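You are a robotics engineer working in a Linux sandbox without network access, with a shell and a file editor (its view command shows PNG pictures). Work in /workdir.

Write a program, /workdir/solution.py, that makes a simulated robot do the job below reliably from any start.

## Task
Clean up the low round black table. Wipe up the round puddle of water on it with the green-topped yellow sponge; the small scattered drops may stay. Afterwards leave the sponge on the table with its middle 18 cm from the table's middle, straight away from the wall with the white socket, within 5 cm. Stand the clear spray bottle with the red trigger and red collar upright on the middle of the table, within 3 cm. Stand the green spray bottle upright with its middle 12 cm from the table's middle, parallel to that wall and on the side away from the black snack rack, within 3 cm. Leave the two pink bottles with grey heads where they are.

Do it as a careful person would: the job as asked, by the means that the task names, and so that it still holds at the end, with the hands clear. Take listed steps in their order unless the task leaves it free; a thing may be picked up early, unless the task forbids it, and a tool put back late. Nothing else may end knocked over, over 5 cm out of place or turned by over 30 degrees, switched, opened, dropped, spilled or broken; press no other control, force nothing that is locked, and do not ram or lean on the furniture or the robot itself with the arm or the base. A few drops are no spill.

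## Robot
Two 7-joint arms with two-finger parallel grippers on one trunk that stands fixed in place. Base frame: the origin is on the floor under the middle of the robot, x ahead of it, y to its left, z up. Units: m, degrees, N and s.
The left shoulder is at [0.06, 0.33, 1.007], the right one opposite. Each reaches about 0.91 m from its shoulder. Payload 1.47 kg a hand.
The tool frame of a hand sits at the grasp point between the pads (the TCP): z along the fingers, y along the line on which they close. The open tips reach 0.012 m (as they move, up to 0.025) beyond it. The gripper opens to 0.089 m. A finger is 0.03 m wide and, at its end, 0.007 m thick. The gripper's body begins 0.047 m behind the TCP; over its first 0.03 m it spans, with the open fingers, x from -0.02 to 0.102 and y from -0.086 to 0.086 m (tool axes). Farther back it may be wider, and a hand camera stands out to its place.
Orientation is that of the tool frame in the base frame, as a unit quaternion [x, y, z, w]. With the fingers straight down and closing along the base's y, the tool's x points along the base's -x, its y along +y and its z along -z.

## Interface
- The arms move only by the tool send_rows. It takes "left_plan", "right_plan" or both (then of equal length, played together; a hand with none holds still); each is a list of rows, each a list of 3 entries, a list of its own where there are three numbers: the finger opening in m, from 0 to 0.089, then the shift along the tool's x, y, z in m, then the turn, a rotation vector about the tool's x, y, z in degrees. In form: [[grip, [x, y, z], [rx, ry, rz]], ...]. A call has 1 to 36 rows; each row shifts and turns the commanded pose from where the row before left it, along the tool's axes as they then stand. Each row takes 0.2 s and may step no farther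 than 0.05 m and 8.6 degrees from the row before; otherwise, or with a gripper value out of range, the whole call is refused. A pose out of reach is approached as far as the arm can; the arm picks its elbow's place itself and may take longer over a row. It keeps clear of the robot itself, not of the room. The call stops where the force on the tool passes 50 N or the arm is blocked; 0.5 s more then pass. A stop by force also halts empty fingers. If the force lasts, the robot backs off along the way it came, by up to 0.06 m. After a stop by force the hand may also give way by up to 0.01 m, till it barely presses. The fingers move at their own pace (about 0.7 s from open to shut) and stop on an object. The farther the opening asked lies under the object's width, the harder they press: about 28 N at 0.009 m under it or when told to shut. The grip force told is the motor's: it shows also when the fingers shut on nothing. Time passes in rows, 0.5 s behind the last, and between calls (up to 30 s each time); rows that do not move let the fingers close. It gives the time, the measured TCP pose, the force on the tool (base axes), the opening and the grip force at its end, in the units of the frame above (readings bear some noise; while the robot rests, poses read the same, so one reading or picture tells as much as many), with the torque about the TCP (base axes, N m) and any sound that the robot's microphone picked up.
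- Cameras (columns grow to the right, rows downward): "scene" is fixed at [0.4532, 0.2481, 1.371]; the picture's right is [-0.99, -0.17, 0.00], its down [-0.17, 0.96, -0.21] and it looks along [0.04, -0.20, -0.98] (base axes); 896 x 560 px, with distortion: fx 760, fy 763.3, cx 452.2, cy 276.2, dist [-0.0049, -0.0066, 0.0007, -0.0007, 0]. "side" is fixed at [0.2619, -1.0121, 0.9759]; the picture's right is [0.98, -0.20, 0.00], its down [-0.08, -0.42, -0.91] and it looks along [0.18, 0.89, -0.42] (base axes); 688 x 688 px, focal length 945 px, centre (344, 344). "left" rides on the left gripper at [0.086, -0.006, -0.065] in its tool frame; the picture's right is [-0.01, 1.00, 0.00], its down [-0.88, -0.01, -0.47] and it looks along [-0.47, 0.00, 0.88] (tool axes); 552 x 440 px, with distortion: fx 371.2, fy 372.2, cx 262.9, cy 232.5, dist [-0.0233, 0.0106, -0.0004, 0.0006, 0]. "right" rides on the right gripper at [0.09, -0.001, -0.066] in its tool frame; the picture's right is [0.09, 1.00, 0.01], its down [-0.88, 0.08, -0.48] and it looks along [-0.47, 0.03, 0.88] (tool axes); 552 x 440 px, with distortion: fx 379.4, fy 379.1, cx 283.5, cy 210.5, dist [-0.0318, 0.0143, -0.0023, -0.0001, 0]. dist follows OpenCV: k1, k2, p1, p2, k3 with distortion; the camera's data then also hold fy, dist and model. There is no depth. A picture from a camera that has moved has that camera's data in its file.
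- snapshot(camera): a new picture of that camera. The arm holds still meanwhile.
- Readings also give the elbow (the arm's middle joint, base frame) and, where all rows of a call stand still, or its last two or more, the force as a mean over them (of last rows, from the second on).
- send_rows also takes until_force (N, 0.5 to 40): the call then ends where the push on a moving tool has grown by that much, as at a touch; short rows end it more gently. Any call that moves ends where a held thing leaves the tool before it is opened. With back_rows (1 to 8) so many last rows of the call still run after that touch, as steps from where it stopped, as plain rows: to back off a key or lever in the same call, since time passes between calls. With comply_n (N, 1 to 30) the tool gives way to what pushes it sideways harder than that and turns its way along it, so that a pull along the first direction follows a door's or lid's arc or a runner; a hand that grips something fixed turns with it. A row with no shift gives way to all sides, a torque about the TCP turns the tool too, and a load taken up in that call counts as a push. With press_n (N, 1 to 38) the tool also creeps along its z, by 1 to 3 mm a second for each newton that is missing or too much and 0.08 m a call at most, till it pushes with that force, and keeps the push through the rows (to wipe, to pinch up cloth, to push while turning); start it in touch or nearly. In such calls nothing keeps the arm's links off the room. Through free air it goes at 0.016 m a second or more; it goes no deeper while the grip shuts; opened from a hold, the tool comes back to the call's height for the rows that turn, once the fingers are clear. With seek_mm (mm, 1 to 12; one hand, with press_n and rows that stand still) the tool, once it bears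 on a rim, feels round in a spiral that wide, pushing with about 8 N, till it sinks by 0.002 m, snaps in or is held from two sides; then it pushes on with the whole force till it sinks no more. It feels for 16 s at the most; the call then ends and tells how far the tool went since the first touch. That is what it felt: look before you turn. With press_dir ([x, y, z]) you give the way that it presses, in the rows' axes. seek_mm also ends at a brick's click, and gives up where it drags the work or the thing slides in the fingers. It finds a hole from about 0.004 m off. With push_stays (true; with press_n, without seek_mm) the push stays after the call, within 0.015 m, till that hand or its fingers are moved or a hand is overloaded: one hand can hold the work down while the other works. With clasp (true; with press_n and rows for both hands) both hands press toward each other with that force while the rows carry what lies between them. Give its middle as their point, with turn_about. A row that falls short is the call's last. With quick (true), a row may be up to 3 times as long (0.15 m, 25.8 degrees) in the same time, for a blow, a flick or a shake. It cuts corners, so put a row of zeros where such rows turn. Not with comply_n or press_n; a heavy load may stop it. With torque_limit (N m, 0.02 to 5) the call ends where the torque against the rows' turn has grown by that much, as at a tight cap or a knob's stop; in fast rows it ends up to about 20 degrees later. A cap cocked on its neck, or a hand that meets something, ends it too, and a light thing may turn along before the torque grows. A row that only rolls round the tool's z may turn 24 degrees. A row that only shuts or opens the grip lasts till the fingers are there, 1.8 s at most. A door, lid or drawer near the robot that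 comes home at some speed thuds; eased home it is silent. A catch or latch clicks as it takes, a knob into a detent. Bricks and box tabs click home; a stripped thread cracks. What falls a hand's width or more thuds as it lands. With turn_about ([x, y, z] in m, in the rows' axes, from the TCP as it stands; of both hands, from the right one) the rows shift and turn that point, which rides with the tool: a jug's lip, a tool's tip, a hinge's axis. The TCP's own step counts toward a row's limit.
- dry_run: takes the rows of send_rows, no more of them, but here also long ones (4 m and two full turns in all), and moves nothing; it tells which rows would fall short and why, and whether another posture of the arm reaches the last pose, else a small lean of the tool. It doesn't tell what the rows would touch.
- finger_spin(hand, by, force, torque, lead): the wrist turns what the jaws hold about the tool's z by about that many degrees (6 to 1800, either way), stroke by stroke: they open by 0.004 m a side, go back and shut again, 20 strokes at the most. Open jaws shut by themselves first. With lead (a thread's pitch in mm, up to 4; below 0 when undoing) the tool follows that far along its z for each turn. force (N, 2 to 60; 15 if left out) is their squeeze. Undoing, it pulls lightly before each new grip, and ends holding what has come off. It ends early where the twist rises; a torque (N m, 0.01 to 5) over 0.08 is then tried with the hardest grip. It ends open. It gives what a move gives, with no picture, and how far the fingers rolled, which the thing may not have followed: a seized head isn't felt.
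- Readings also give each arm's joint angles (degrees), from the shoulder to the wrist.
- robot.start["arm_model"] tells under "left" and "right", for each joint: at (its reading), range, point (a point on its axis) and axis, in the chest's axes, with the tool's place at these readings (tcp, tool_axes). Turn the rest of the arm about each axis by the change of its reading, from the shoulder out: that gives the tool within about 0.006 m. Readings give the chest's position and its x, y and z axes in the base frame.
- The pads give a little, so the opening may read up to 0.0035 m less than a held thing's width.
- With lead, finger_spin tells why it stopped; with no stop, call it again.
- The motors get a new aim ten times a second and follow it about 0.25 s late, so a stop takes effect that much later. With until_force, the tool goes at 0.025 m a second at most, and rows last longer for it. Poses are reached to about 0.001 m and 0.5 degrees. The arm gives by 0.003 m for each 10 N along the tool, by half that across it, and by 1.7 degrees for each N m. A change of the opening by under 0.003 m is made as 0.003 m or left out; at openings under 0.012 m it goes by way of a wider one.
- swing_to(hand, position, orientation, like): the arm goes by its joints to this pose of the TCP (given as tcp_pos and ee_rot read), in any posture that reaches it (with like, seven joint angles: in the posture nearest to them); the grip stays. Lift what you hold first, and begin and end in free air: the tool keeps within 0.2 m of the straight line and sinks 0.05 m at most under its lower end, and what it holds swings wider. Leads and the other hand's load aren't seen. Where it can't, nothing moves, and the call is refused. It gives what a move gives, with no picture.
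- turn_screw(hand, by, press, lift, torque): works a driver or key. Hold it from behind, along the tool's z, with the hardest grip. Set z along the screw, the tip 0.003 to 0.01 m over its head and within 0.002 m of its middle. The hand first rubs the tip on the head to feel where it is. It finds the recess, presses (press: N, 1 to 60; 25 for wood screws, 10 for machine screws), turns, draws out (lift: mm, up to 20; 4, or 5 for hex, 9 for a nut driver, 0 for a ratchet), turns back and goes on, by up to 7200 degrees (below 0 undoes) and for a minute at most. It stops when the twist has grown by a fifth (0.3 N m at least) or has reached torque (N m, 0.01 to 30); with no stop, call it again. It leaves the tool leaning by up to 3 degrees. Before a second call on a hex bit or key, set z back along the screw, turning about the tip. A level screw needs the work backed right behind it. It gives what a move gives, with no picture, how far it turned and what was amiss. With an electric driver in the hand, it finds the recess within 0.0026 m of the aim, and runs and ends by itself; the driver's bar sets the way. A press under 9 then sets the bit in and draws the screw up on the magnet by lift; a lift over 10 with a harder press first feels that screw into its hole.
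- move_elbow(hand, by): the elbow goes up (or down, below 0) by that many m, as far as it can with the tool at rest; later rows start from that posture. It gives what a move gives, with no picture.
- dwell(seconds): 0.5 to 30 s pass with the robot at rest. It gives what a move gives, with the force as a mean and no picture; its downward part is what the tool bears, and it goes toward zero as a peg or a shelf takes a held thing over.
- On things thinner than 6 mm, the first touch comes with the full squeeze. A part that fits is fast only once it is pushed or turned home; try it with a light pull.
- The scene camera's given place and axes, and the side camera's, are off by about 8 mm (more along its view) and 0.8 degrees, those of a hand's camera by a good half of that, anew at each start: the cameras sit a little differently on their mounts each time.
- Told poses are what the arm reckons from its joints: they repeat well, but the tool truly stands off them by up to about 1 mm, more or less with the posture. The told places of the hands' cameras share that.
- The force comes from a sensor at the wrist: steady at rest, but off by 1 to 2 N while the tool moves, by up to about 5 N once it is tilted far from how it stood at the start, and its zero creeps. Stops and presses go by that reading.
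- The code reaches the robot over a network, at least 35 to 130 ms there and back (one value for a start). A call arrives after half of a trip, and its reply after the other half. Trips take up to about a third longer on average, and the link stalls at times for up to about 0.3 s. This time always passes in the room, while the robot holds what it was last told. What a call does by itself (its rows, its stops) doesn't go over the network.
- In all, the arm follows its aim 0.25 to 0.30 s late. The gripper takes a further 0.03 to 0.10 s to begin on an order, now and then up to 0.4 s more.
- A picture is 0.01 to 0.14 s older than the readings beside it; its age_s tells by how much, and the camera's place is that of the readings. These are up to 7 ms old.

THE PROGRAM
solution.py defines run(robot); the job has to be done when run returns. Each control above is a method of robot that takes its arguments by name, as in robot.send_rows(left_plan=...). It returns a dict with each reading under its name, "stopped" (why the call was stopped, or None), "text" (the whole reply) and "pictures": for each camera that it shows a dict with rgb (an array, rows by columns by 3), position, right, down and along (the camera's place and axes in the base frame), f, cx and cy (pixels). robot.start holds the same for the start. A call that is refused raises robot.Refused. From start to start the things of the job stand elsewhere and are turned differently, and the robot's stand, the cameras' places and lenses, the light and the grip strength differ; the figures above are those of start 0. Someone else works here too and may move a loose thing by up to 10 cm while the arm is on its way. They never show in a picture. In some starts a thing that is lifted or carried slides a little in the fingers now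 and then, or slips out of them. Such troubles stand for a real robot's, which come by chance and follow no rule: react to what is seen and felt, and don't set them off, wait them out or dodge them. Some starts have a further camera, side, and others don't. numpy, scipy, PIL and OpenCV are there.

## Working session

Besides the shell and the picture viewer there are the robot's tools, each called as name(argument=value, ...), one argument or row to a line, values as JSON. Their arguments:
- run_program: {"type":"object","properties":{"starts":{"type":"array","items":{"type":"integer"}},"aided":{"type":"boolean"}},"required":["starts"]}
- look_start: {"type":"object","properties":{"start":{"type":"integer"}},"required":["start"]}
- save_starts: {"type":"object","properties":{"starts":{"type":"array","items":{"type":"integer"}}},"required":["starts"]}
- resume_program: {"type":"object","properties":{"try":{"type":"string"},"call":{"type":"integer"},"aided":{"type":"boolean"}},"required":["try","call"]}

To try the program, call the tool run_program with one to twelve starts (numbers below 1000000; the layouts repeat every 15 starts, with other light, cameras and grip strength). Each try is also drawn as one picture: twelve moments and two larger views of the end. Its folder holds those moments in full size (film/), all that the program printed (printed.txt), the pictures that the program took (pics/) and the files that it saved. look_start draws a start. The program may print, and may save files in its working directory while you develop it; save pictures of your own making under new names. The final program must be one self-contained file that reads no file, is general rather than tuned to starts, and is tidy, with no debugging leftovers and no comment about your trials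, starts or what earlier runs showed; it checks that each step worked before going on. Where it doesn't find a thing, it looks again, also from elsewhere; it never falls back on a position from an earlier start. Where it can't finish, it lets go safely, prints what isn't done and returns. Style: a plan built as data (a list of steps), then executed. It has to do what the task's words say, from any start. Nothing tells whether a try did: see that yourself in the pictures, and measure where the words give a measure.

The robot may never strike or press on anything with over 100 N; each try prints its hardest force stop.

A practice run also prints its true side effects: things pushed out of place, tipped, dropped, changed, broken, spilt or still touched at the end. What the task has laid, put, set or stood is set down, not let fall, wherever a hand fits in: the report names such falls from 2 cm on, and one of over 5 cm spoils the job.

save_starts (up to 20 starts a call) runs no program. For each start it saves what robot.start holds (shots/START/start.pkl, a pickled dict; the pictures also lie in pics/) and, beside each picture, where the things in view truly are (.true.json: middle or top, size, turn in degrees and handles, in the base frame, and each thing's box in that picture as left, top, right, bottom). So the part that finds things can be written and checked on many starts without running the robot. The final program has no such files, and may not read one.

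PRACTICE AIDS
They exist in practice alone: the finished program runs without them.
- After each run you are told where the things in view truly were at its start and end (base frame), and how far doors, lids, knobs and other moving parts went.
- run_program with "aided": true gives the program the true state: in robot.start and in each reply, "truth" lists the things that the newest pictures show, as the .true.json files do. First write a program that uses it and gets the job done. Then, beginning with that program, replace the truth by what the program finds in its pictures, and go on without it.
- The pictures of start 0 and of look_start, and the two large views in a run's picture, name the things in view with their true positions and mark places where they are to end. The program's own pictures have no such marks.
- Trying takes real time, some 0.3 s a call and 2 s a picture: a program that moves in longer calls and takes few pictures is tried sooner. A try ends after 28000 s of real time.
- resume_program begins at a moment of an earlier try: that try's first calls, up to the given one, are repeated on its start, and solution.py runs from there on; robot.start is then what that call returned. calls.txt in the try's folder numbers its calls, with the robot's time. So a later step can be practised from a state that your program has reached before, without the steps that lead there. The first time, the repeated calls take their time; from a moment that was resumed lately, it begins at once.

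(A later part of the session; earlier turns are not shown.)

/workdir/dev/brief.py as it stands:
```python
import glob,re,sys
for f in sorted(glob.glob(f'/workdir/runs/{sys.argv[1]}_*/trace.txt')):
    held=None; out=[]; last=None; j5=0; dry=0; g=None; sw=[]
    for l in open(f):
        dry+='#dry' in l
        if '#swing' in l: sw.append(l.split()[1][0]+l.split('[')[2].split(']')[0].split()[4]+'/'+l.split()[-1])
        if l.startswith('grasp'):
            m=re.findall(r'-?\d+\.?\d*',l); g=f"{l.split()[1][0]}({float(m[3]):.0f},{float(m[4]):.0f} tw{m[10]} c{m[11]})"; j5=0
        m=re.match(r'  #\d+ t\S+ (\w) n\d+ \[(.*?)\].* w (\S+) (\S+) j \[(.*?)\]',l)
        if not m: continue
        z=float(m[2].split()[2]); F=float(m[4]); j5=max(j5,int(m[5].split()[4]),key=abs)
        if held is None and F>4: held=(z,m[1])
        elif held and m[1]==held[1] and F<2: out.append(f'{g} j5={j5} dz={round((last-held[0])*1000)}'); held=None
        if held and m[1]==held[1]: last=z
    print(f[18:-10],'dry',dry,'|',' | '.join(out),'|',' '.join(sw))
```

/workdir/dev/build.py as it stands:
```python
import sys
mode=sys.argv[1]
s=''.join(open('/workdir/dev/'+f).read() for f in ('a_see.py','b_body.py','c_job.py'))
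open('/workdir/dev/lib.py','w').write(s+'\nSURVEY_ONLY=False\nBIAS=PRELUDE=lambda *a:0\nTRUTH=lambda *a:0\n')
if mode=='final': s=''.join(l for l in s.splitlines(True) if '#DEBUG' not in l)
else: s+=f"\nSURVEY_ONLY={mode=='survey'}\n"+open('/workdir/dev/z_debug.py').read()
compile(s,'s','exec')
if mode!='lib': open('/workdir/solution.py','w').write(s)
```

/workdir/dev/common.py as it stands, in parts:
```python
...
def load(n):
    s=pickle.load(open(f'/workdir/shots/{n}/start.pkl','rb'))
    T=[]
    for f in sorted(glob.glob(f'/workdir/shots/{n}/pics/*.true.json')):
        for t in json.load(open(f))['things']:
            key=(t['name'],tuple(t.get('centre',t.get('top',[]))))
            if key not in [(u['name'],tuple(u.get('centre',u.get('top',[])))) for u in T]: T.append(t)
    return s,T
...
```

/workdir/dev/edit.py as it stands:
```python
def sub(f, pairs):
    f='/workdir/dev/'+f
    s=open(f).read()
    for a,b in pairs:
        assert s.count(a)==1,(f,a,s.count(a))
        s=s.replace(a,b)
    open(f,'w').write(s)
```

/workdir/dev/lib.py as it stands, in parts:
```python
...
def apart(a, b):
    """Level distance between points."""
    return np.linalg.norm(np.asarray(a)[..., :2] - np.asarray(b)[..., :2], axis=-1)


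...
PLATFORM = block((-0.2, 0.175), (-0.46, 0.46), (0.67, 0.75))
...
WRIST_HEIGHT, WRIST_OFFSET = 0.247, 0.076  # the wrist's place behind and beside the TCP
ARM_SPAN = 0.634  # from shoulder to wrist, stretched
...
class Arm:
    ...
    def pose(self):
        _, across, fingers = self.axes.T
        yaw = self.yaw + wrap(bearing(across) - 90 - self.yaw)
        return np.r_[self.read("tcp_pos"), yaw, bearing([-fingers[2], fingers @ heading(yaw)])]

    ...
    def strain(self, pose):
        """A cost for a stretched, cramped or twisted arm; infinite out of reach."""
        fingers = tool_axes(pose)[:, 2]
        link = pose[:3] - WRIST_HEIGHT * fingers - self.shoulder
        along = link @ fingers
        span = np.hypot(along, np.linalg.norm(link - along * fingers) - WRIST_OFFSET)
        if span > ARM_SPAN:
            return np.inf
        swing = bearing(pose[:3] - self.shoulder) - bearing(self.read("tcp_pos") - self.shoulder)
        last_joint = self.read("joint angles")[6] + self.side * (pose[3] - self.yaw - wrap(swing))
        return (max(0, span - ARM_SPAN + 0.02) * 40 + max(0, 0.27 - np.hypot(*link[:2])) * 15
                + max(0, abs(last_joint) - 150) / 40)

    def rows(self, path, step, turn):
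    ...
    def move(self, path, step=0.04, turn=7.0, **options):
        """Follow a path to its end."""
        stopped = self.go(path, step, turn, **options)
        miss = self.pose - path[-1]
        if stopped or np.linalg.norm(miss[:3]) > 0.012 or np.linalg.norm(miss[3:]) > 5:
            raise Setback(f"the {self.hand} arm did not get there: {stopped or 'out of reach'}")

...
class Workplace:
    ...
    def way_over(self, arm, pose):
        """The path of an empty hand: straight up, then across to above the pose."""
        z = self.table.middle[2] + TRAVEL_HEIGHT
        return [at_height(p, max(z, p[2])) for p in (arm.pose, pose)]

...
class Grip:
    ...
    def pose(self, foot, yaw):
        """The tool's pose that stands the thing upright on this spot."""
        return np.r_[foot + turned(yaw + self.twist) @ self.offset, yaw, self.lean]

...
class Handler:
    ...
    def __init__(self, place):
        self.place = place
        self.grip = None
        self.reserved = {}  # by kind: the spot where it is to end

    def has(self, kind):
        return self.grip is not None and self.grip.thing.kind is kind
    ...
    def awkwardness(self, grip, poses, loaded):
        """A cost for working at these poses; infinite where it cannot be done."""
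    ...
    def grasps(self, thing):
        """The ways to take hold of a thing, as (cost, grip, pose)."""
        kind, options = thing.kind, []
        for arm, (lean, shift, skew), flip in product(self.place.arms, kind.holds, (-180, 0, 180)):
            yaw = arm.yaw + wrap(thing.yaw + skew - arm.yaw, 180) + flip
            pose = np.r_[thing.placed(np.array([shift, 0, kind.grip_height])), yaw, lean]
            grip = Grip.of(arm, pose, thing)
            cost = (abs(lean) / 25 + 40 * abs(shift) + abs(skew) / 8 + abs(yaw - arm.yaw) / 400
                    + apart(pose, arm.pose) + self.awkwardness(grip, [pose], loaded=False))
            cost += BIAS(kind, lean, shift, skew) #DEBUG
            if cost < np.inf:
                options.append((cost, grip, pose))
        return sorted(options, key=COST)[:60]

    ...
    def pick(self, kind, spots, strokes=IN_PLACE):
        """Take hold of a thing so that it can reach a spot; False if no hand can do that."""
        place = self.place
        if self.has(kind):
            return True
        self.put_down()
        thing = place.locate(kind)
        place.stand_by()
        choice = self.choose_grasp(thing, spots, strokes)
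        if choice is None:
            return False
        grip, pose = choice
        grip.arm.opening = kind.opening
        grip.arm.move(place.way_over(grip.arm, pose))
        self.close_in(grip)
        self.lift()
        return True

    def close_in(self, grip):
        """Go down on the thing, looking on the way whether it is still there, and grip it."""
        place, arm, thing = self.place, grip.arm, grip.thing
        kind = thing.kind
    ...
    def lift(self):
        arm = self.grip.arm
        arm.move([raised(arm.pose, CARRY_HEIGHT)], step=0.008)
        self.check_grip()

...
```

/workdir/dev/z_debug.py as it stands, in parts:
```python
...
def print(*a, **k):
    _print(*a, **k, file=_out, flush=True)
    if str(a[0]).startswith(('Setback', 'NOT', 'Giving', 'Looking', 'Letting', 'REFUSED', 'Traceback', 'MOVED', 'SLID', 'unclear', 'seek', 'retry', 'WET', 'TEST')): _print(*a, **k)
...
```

View /workdir/dev/ends16.png

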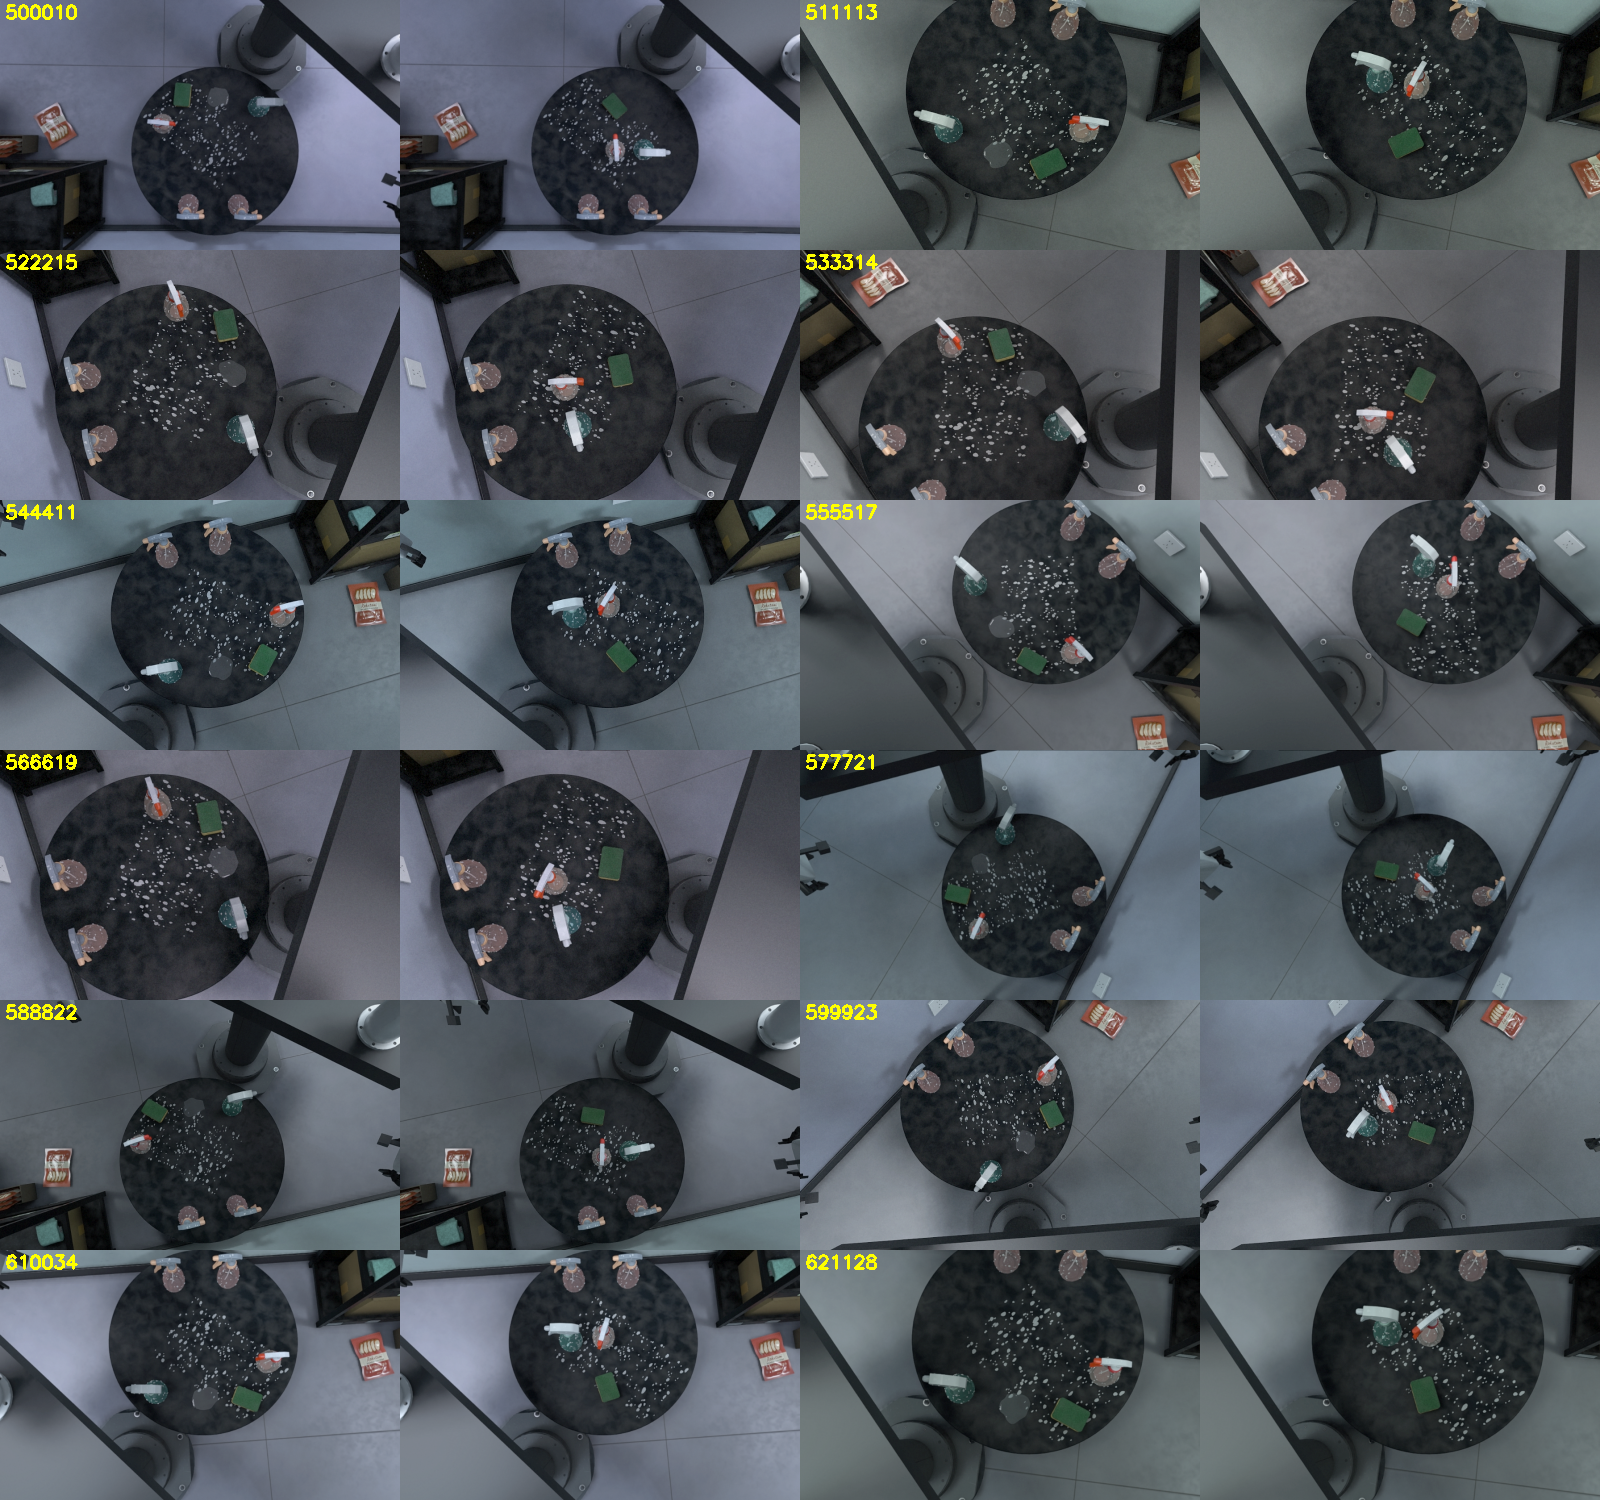

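```bash
cd /workdir/dev && grep -n -B4 -A9 'grasp left' ../runs/014_start344049/trace.txt | cut -c1-200 | tail -16; ls ../runs/016_start566619/pics | tr '\n' ' ' | sed 's/[0-9]*_[a-z]*\.json //g'; for f in $(ls ../runs/016_start566619/pics/*left.json | tail -6); do python3 -c "
import json,sys; d=json.load(open('$f')); print('$f'[-14:],{k:[round(x,3) for x in d[k]] for k in ('position','right','along')})"; done; grep -h '#dry' ../runs/01[1-5]*/trace.txt | sed 's/[0-9.]\+/N/g' | sort | uniq -c | sort -rn | head -8
```

```text
66-  #117 t193.4 r n3 [0.51  0.081 0.472] F [-0.1, 0.2, 0.0] w 0.08 0.1 j [45 86 -3 64  6 30 37] 
67-  #118 t195.4 r n7 [0.511 0.081 0.522] F [0.0, -0.1, 0.0] w 0.08 0.0 j [45 76 -3 74  6 30 36] 
68-  #119 t196.8 r n4 [0.51  0.081 0.593] F [-0.1, -0.2, 0.0] w 0.08 0.2 j [45 64 -3 84  6 32 36] 
69-  #123 t202.4 r n19 [ 0.365 -0.505  0.635] F [0.0, -0.2, 0.2] w 0.08 0.2 j [-32  33  -1 148 -16  -1 -21] 
70:grasp left [  0.259   0.095   0.479 126.      0.   ] -> [  0.435   0.177   0.479 126.      0.   ] twist 0 cost -0.12 fails 0
71-  #126 t209.4 l n18 [0.258 0.094 0.594] F [0.5, -0.2, 0.4] w 0.08 0.0 j [ 49  42   2 152   6 -13  -9] 
72-  #129 t212.2 l n6 [0.258 0.094 0.538] F [-0.1, 0.3, 0.2] w 0.08 0.1 j [ 49  55   2 144   5 -19 -10] 
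73-  #132 t216.9 l n15 [0.259 0.094 0.479] F [-0.2, -0.2, 0.3] w 0.08 0.1 j [ 53  67  -5 135 -11 -22   6] 
74-last look [-0.0004  0.0006  0.    ] 0.0
75-  #134 t220.8 l n9 [0.259 0.094 0.48 ] F [-0.1, -0.1, 0.2] w 0.0288 0.1 j [ 53  67  -5 135 -11 -22   6] 
76-  #135 t222.2 l n3 [0.259 0.094 0.48 ] F [0.0, 0.0, 0.4] w 0.0248 27.6 j [ 53  67  -5 135 -11 -22   5] 
77-  #136 t224.2 l n7 [0.259 0.094 0.519] F [0.2, 0.1, -1.1] w 0.0248 28.2 j [ 53  59  -5 141 -12 -20   5] 
78-  #140 t228.8 l n17 [0.435 0.177 0.518] F [0.0, -0.2, -1.3] w 0.0248 27.1 j [ 19  59  -2 124 -27  -4 -11] 
79-  #142 t233.7 l n28 [0.436 0.177 0.48 ] F [0.2, -0.5, 0.2] w 0.0248 28.2 j [ 20  67  -3 118 -26  -6 -11] ['stopped in row 21 (left hand): the force on the tool changed by as much as was a']
000_left.png 000_right.png 000_scene.png 000_side.png 003_left.png 004_right.png 011_scene.png 015_left.png 018_left.png 024_right.png 028_right.png 032_scene.png 033_scene.png 040_scene.png 041_right.png 043_scene.png 044_right.png 046_right.png 051_scene.png 060_scene.png 063_scene.png 064_scene.png 075_scene.png 076_right.png 079_scene.png 082_scene.png 083_right.png 085_scene.png 086_right.png 088_right.png 093_scene.png 103_scene.png 104_right.png 107_scene.png 111_scene.png 112_left.png 114_scene.png 115_left.png 119_scene.png 123_scene.png 124_left.png 126_scene.png 127_left.png 129_left.png 134_scene.png 144_scene.png 145_left.png 148_scene.png /112_left.json {'position': [0.306, 0.021, 0.658], 'right': [-0.804, -0.59, -0.07], 'along': [-0.233, 0.421, -0.877]}
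/115_left.json {'position': [0.306, 0.02, 0.602], 'right': [-0.797, -0.601, -0.065], 'along': [-0.244, 0.418, -0.875]}
/124_left.json {'position': [0.305, 0.021, 0.662], 'right': [-0.795, -0.604, -0.063], 'along': [-0.245, 0.414, -0.877]}
/127_left.json {'position': [0.305, 0.02, 0.602], 'right': [-0.799, -0.597, -0.071], 'along': [-0.236, 0.421, -0.876]}
/129_left.json {'position': [0.306, 0.019, 0.542], 'right': [-0.794, -0.603, -0.071], 'along': [-0.24, 0.419, -0.875]}
/145_left.json {'position': [0.483, 0.102, 0.66], 'right': [-0.794, -0.604, -0.07], 'along': [-0.241, 0.418, -0.876]}
     89   #dry right hand would fall short: row N, N, N, N, N, N (row N: the arm is stretched; short by N m and N degrees; another posture of the arm reaches 
     24   #dry right hand would fall short: row N, N, N, N, N, N (row N: the arm is stretched; short by N m and N degrees; another posture of the arm reaches t
     22   #dry right hand would fall short: row N, N (row N: the arm is stretched; short by N m and N degrees; another posture of the arm reaches the last pos
     19   #dry left hand would fall short: row N (row N: the arm would meet the other arm; short by N m and N degrees; no clear posture reaches the last pose f
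     18   #dry left hand would fall short: row N, N (row N: the arm would meet the other arm; short by N m and N degrees; no clear posture reaches the last po
     16   #dry right hand would fall short: row N, N, N, N, N (row N: the arm is stretched; short by N m and N degrees; another posture of the arm reaches the 
     16   #dry right hand would fall short: row N, N (row N: the arm is stretched; short by N m and N degrees; another posture of the arm reaches the last pose
     12   #dry right hand would fall short: row N, N, N, N, N, N, N (row N: the arm would meet the robot's body; short by N m and N degrees; another posture of
```

```bash
cd /workdir/dev && cp b_body.py b_body.v2 && cp c_job.py c_job.v3 && python3 - <<'EOF'
from edit import sub
sub('b_body.py',[('''        link = pose[:3] - WRIST_HEIGHT * fingers - self.shoulder
''','''        wrist = pose[:3] - WRIST_HEIGHT * fingers
        link = wrist - self.shoulder
'''),
('''        return (max(0, span - ARM_SPAN + 0.02) * 40 + max(0, 0.27 - np.hypot(*link[:2])) * 15
                + max(0, abs(last_joint) - 150) / 40)
''','''        off_platform = np.linalg.norm(wrist - np.clip(wrist, PLATFORM[0], PLATFORM[-1]))
        return (max(0, span - ARM_SPAN + 0.02) * 40 + max(0, 0.27 - np.hypot(*link[:2])) * 15
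                + max(0, 0.12 - off_platform) * 30 + max(0, abs(last_joint) - 150) / 40)
''')])
sub('c_job.py',[('''        self.reserved = {}  # by kind: the spot where it is to end
''','''        self.reserved = {}  # by kind: the spot where it is to end
        self.failed = Counter()  # grasps, by arm, kind and lean
'''),
('''                    + apart(pose, arm.pose) + self.awkwardness(grip, [pose], loaded=False))
''','''                    + apart(pose, arm.pose) + self.awkwardness(grip, [pose], loaded=False)
                    + self.failed[arm, kind, lean])
'''),
('''        grip.arm.move(place.way_over(grip.arm, pose))
        self.close_in(grip)
        self.lift()
''','''        try:
            grip.arm.move(place.way_over(grip.arm, pose))
            self.close_in(grip)
        except Setback:
            self.failed[grip.arm, kind, grip.lean] += 1
            raise
        self.lift()
''')])
EOF
python3 build.py debug && python3 -c "
import lib; print(lib.PLATFORM[0], lib.PLATFORM[-1]); print([s%15 for s in (566619,700014,710004)])"
```

```text
[-0.2  -0.46  0.67] [0.175 0.46  0.75 ]
[9, 9, 9]
```

run_program(
  starts=[566619,700014,610034],
)

```text
start 566619: the program ran to its end; ended at 222 s after 129 calls; force stops 0; side effects: none; picture: runs/017_start566619/film.png
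truly, at the start (base frame, m): sponge middle [0.424, -0.164, 0.309]; round table top [0.514, 0.083, 0.292], turned -50.0 degrees; green spray bottle middle [0.26, 0.092, 0.363], turned -56.0 degrees; clear spray bottle middle [0.583, -0.142, 0.362], turned -51.0 degrees; clear bottle's nozzle middle [0.548, -0.099, 0.469], turned to 90.0 degrees (shut 0.0, open 90.0); red-collared spray head middle [0.577, -0.135, 0.391], turned -51.0 degrees; trigger middle [0.554, -0.106, 0.438], turned to -0.0 degrees (shut 0.0, open 20.0); pink bottle's nozzle middle [0.588, 0.337, 0.469], turned to 90.0 degrees (shut 0.0, open 90.0); pink-collared spray head middle [0.618, 0.301, 0.391], turned -50.0 degrees; trigger middle [0.595, 0.329, 0.438], turned to -0.0 degrees (shut 0.0, open 20.0); pink bottle's nozzle middle [0.716, 0.183, 0.469], turned to 90.0 degrees (shut 0.0, open 90.0); trigger middle [0.722, 0.175, 0.438], turned to -0.0 degrees (shut 0.0, open 20.0); pink-collared spray head middle [0.746, 0.147, 0.391], turned -50.0 degrees; pink spray bottle middle [0.624, 0.294, 0.362], turned -50.0 degrees; pink spray bottle middle [0.751, 0.14, 0.362], turned -50.0 degrees; hooded spray head middle [0.256, 0.098, 0.396], turned -56.0 degrees
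truly, at the end (base frame, m): sponge middle [0.371, -0.032, 0.309]; round table top [0.514, 0.083, 0.292], turned -50.0 degrees; green spray bottle middle [0.437, 0.176, 0.363], turned -57.0 degrees; clear spray bottle middle [0.512, 0.082, 0.362], turned -96.0 degrees; green bottle's nozzle middle [0.404, 0.226, 0.476], turned to 90.0 degrees (shut 0.0, open 90.0); pink bottle's nozzle middle [0.588, 0.337, 0.469], turned to 90.0 degrees (shut 0.0, open 90.0); trigger middle [0.41, 0.218, 0.441], turned to -0.0 degrees (shut 0.0, open 20.0)
truly, parts that move: clear bottle's nozzle turns from 0 (shut) to 90 (open) degrees: 90 at the start, 90 to 90 on the way, 90 at the end; trigger turns from 0 (shut) to 20 (open) degrees: -0 at the start, -0 to -0 on the way, -0 at the end; pink bottle's nozzle turns from 0 (shut) to 90 (open) degrees: 90 at the start, 90 to 90 on the way, 90 at the end; trigger turns from 0 (shut) to 20 (open) degrees: -0 at the start, -0 to -0 on the way, -0 at the end; pink bottle's nozzle turns from 0 (shut) to 90 (open) degrees: 90 at the start, 90 to 90 on the way, 90 at the end; trigger turns from 0 (shut) to 20 (open) degrees: -0 at the start, -0 to -0 on the way, -0 at the end; green bottle's nozzle turns from 0 (shut) to 90 (open) degrees: 90 at the start, 90 to 90 on the way, 90 at the end; trigger turns from 0 (shut) to 20 (open) degrees: -0 at the start, -0 to -0 on the way, -0 at the end

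start 700014: the program ran to its end; ended at 221 s after 129 calls; force stops 0; side effects: none; picture: runs/017_start700014/film.png
truly, at the start (base frame, m): sponge middle [0.424, -0.164, 0.309]; round table top [0.514, 0.083, 0.292], turned -50.0 degrees; green spray bottle middle [0.26, 0.092, 0.363], turned -56.0 degrees; clear spray bottle middle [0.583, -0.142, 0.362], turned -51.0 degrees; red-collared spray head middle [0.577, -0.135, 0.391], turned -51.0 degrees; clear bottle's nozzle middle [0.548, -0.099, 0.469], turned to 90.0 degrees (shut 0.0, open 90.0); trigger middle [0.554, -0.106, 0.438], turned to -0.0 degrees (shut 0.0, open 20.0); pink bottle's nozzle middle [0.588, 0.337, 0.469], turned to 90.0 degrees (shut 0.0, open 90.0); pink-collared spray head middle [0.618, 0.301, 0.391], turned -50.0 degrees; trigger middle [0.595, 0.329, 0.438], turned to -0.0 degrees (shut 0.0, open 20.0); pink bottle's nozzle middle [0.716, 0.183, 0.469], turned to 90.0 degrees (shut 0.0, open 90.0); trigger middle [0.722, 0.175, 0.438], turned to -0.0 degrees (shut 0.0, open 20.0); pink-collared spray head middle [0.746, 0.147, 0.391], turned -50.0 degrees; hooded spray head middle [0.256, 0.098, 0.396], turned -56.0 degrees; pink spray bottle middle [0.624, 0.294, 0.362], turned -50.0 degrees; green bottle's nozzle middle [0.227, 0.142, 0.476], turned to 90.0 degrees (shut 0.0, open 90.0)
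truly, at the end (base frame, m): sponge middle [0.372, -0.033, 0.309]; round table top [0.514, 0.083, 0.292], turned -50.0 degrees; green spray bottle middle [0.435, 0.174, 0.363], turned -56.0 degrees; clear spray bottle middle [0.513, 0.08, 0.362], turned -95.0 degrees; green bottle's nozzle middle [0.402, 0.224, 0.476], turned to 90.0 degrees (shut 0.0, open 90.0); pink bottle's nozzle middle [0.588, 0.337, 0.469], turned to 90.0 degrees (shut 0.0, open 90.0); trigger middle [0.407, 0.216, 0.441], turned to -0.0 degrees (shut 0.0, open 20.0); trigger middle [0.595, 0.329, 0.438], turned to -0.0 degrees (shut 0.0, open 20.0)
truly, parts that move: clear bottle's nozzle turns from 0 (shut) to 90 (open) degrees: 90 at the start, 90 to 90 on the way, 90 at the end; trigger turns from 0 (shut) to 20 (open) degrees: -0 at the start, -0 to -0 on the way, -0 at the end; pink bottle's nozzle turns from 0 (shut) to 90 (open) degrees: 90 at the start, 90 to 90 on the way, 90 at the end; trigger turns from 0 (shut) to 20 (open) degrees: -0 at the start, -0 to -0 on the way, -0 at the end; pink bottle's nozzle turns from 0 (shut) to 90 (open) degrees: 90 at the start, 90 to 90 on the way, 90 at the end; trigger turns from 0 (shut) to 20 (open) degrees: -0 at the start, -0 to -0 on the way, -0 at the end; green bottle's nozzle turns from 0 (shut) to 90 (open) degrees: 90 at the start, 90 to 90 on the way, 90 at the end; trigger turns from 0 (shut) to 20 (open) degrees: -0 at the start, -0 to -0 on the way, -0 at the end

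start 610034: the program ran to its end; ended at 257 s after 155 calls; force stops 0; side effects: none; picture: runs/017_start610034/film.png
truly, at the start (base frame, m): sponge middle [0.492, -0.137, 0.312]; round table top [0.555, 0.127, 0.295], turned -44.0 degrees; green spray bottle middle [0.293, 0.121, 0.366], turned -49.0 degrees; clear spray bottle middle [0.64, -0.106, 0.365], turned -44.0 degrees; pink-collared spray head middle [0.634, 0.355, 0.393], turned -44.0 degrees; pink bottle's nozzle middle [0.6, 0.388, 0.472], turned to 90.0 degrees (shut 0.0, open 90.0); red-collared spray head middle [0.634, -0.1, 0.393], turned -44.0 degrees; clear bottle's nozzle middle [0.6, -0.067, 0.472], turned to 90.0 degrees (shut 0.0, open 90.0); trigger middle [0.607, 0.381, 0.44], turned to -0.0 degrees (shut 0.0, open 20.0); pink bottle's nozzle middle [0.744, 0.249, 0.472], turned to 90.0 degrees (shut 0.0, open 90.0); trigger middle [0.607, -0.074, 0.44], turned to -0.0 degrees (shut 0.0, open 20.0); trigger middle [0.751, 0.242, 0.44], turned to -0.0 degrees (shut 0.0, open 20.0); pink spray bottle middle [0.639, 0.35, 0.365], turned -44.0 degrees; pink-collared spray head middle [0.778, 0.216, 0.393], turned -44.0 degrees; pink spray bottle middle [0.783, 0.211, 0.365], turned -44.0 degrees; hooded spray head middle [0.288, 0.127, 0.399], turned -49.0 degrees
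truly, at the end (base frame, m): sponge middle [0.429, -0.004, 0.312]; round table top [0.555, 0.127, 0.295], turned -44.0 degrees; green spray bottle middle [0.464, 0.208, 0.366], turned -49.0 degrees; clear spray bottle middle [0.551, 0.123, 0.365], turned 26.0 degrees; green bottle's nozzle middle [0.425, 0.253, 0.478], turned to 90.0 degrees (shut 0.0, open 90.0); pink bottle's nozzle middle [0.6, 0.388, 0.472], turned to 90.0 degrees (shut 0.0, open 90.0); trigger middle [0.431, 0.246, 0.444], turned to -0.0 degrees (shut 0.0, open 20.0); trigger middle [0.607, 0.381, 0.44], turned to -0.0 degrees (shut 0.0, open 20.0)
truly, parts that move: pink bottle's nozzle turns from 0 (shut) to 90 (open) degrees: 90 at the start, 90 to 90 on the way, 90 at the end; clear bottle's nozzle turns from 0 (shut) to 90 (open) degrees: 90 at the start, 90 to 90 on the way, 90 at the end; trigger turns from 0 (shut) to 20 (open) degrees: -0 at the start, -0 to -0 on the way, -0 at the end; pink bottle's nozzle turns from 0 (shut) to 90 (open) degrees: 90 at the start, 90 to 90 on the way, 90 at the end; trigger turns from 0 (shut) to 20 (open) degrees: -0 at the start, -0 to -0 on the way, -0 at the end; trigger turns from 0 (shut) to 20 (open) degrees: -0 at the start, -0 to -0 on the way, -0 at the end; green bottle's nozzle turns from 0 (shut) to 90 (open) degrees: 90 at the start, 90 to 90 on the way, 90 at the end; pink bottle's nozzle turns from 0 (shut) to 90 (open) degrees: 90 at the start, 90 to 90 on the way, 90 at the end
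retry look
```

```bash
cd /workdir/dev && python3 brief.py 017; grep -A4 'grasp left' ../runs/017_start566619/trace.txt | cut -c1-150; grep -h -i 'wet' ../runs/017_*/trace.txt; python3 build.py final && cp ../solution.py final_v3.py && awk 'length>100' ../solution.py; grep -c -i -E 'debug|truth|pickle' ../solution.py; python3 -c "
print([s%15 for s in [800004,811112,822216,833320,844410,855526,866628,877732,888838,899945,910049,921129]])"
```

```text
start566619 dry 0 | r(-240,0 tw0 c0.01) j5=46 dz=1 | r(-231,0 tw0 c-0.22) j5=36 dz=0 | r(-57,-10 tw-180 c0.87) j5=-19 dz=16 | l8/0.27 r4/0.91 r7/0.91
start610034 dry 0 | r(-250,0 tw0 c-0.4) j5=53 dz=1 | r(-301,0 tw0 c0.21) j5=45 dz=1 | r(-224,-20 tw0 c0.82) j5=24 dz=0 | l(131,0 tw0 c-0.08) j5=16 dz=1 | l7/0.28 r5/1.02 r-6/1.02 r0/1.02
start700014 dry 0 | r(-239,0 tw0 c0.06) j5=43 dz=-1 | r(-231,0 tw0 c-0.22) j5=36 dz=0 | r(-58,-20 tw-180 c0.9) j5=-29 dz=0 | l-9/0.26 r6/0.9 r3/0.9
wet 0 of 2871
wet 0 of 2737
wet 0 of 2874
0
[9, 2, 6, 10, 0, 1, 3, 7, 13, 5, 14, 9]
```

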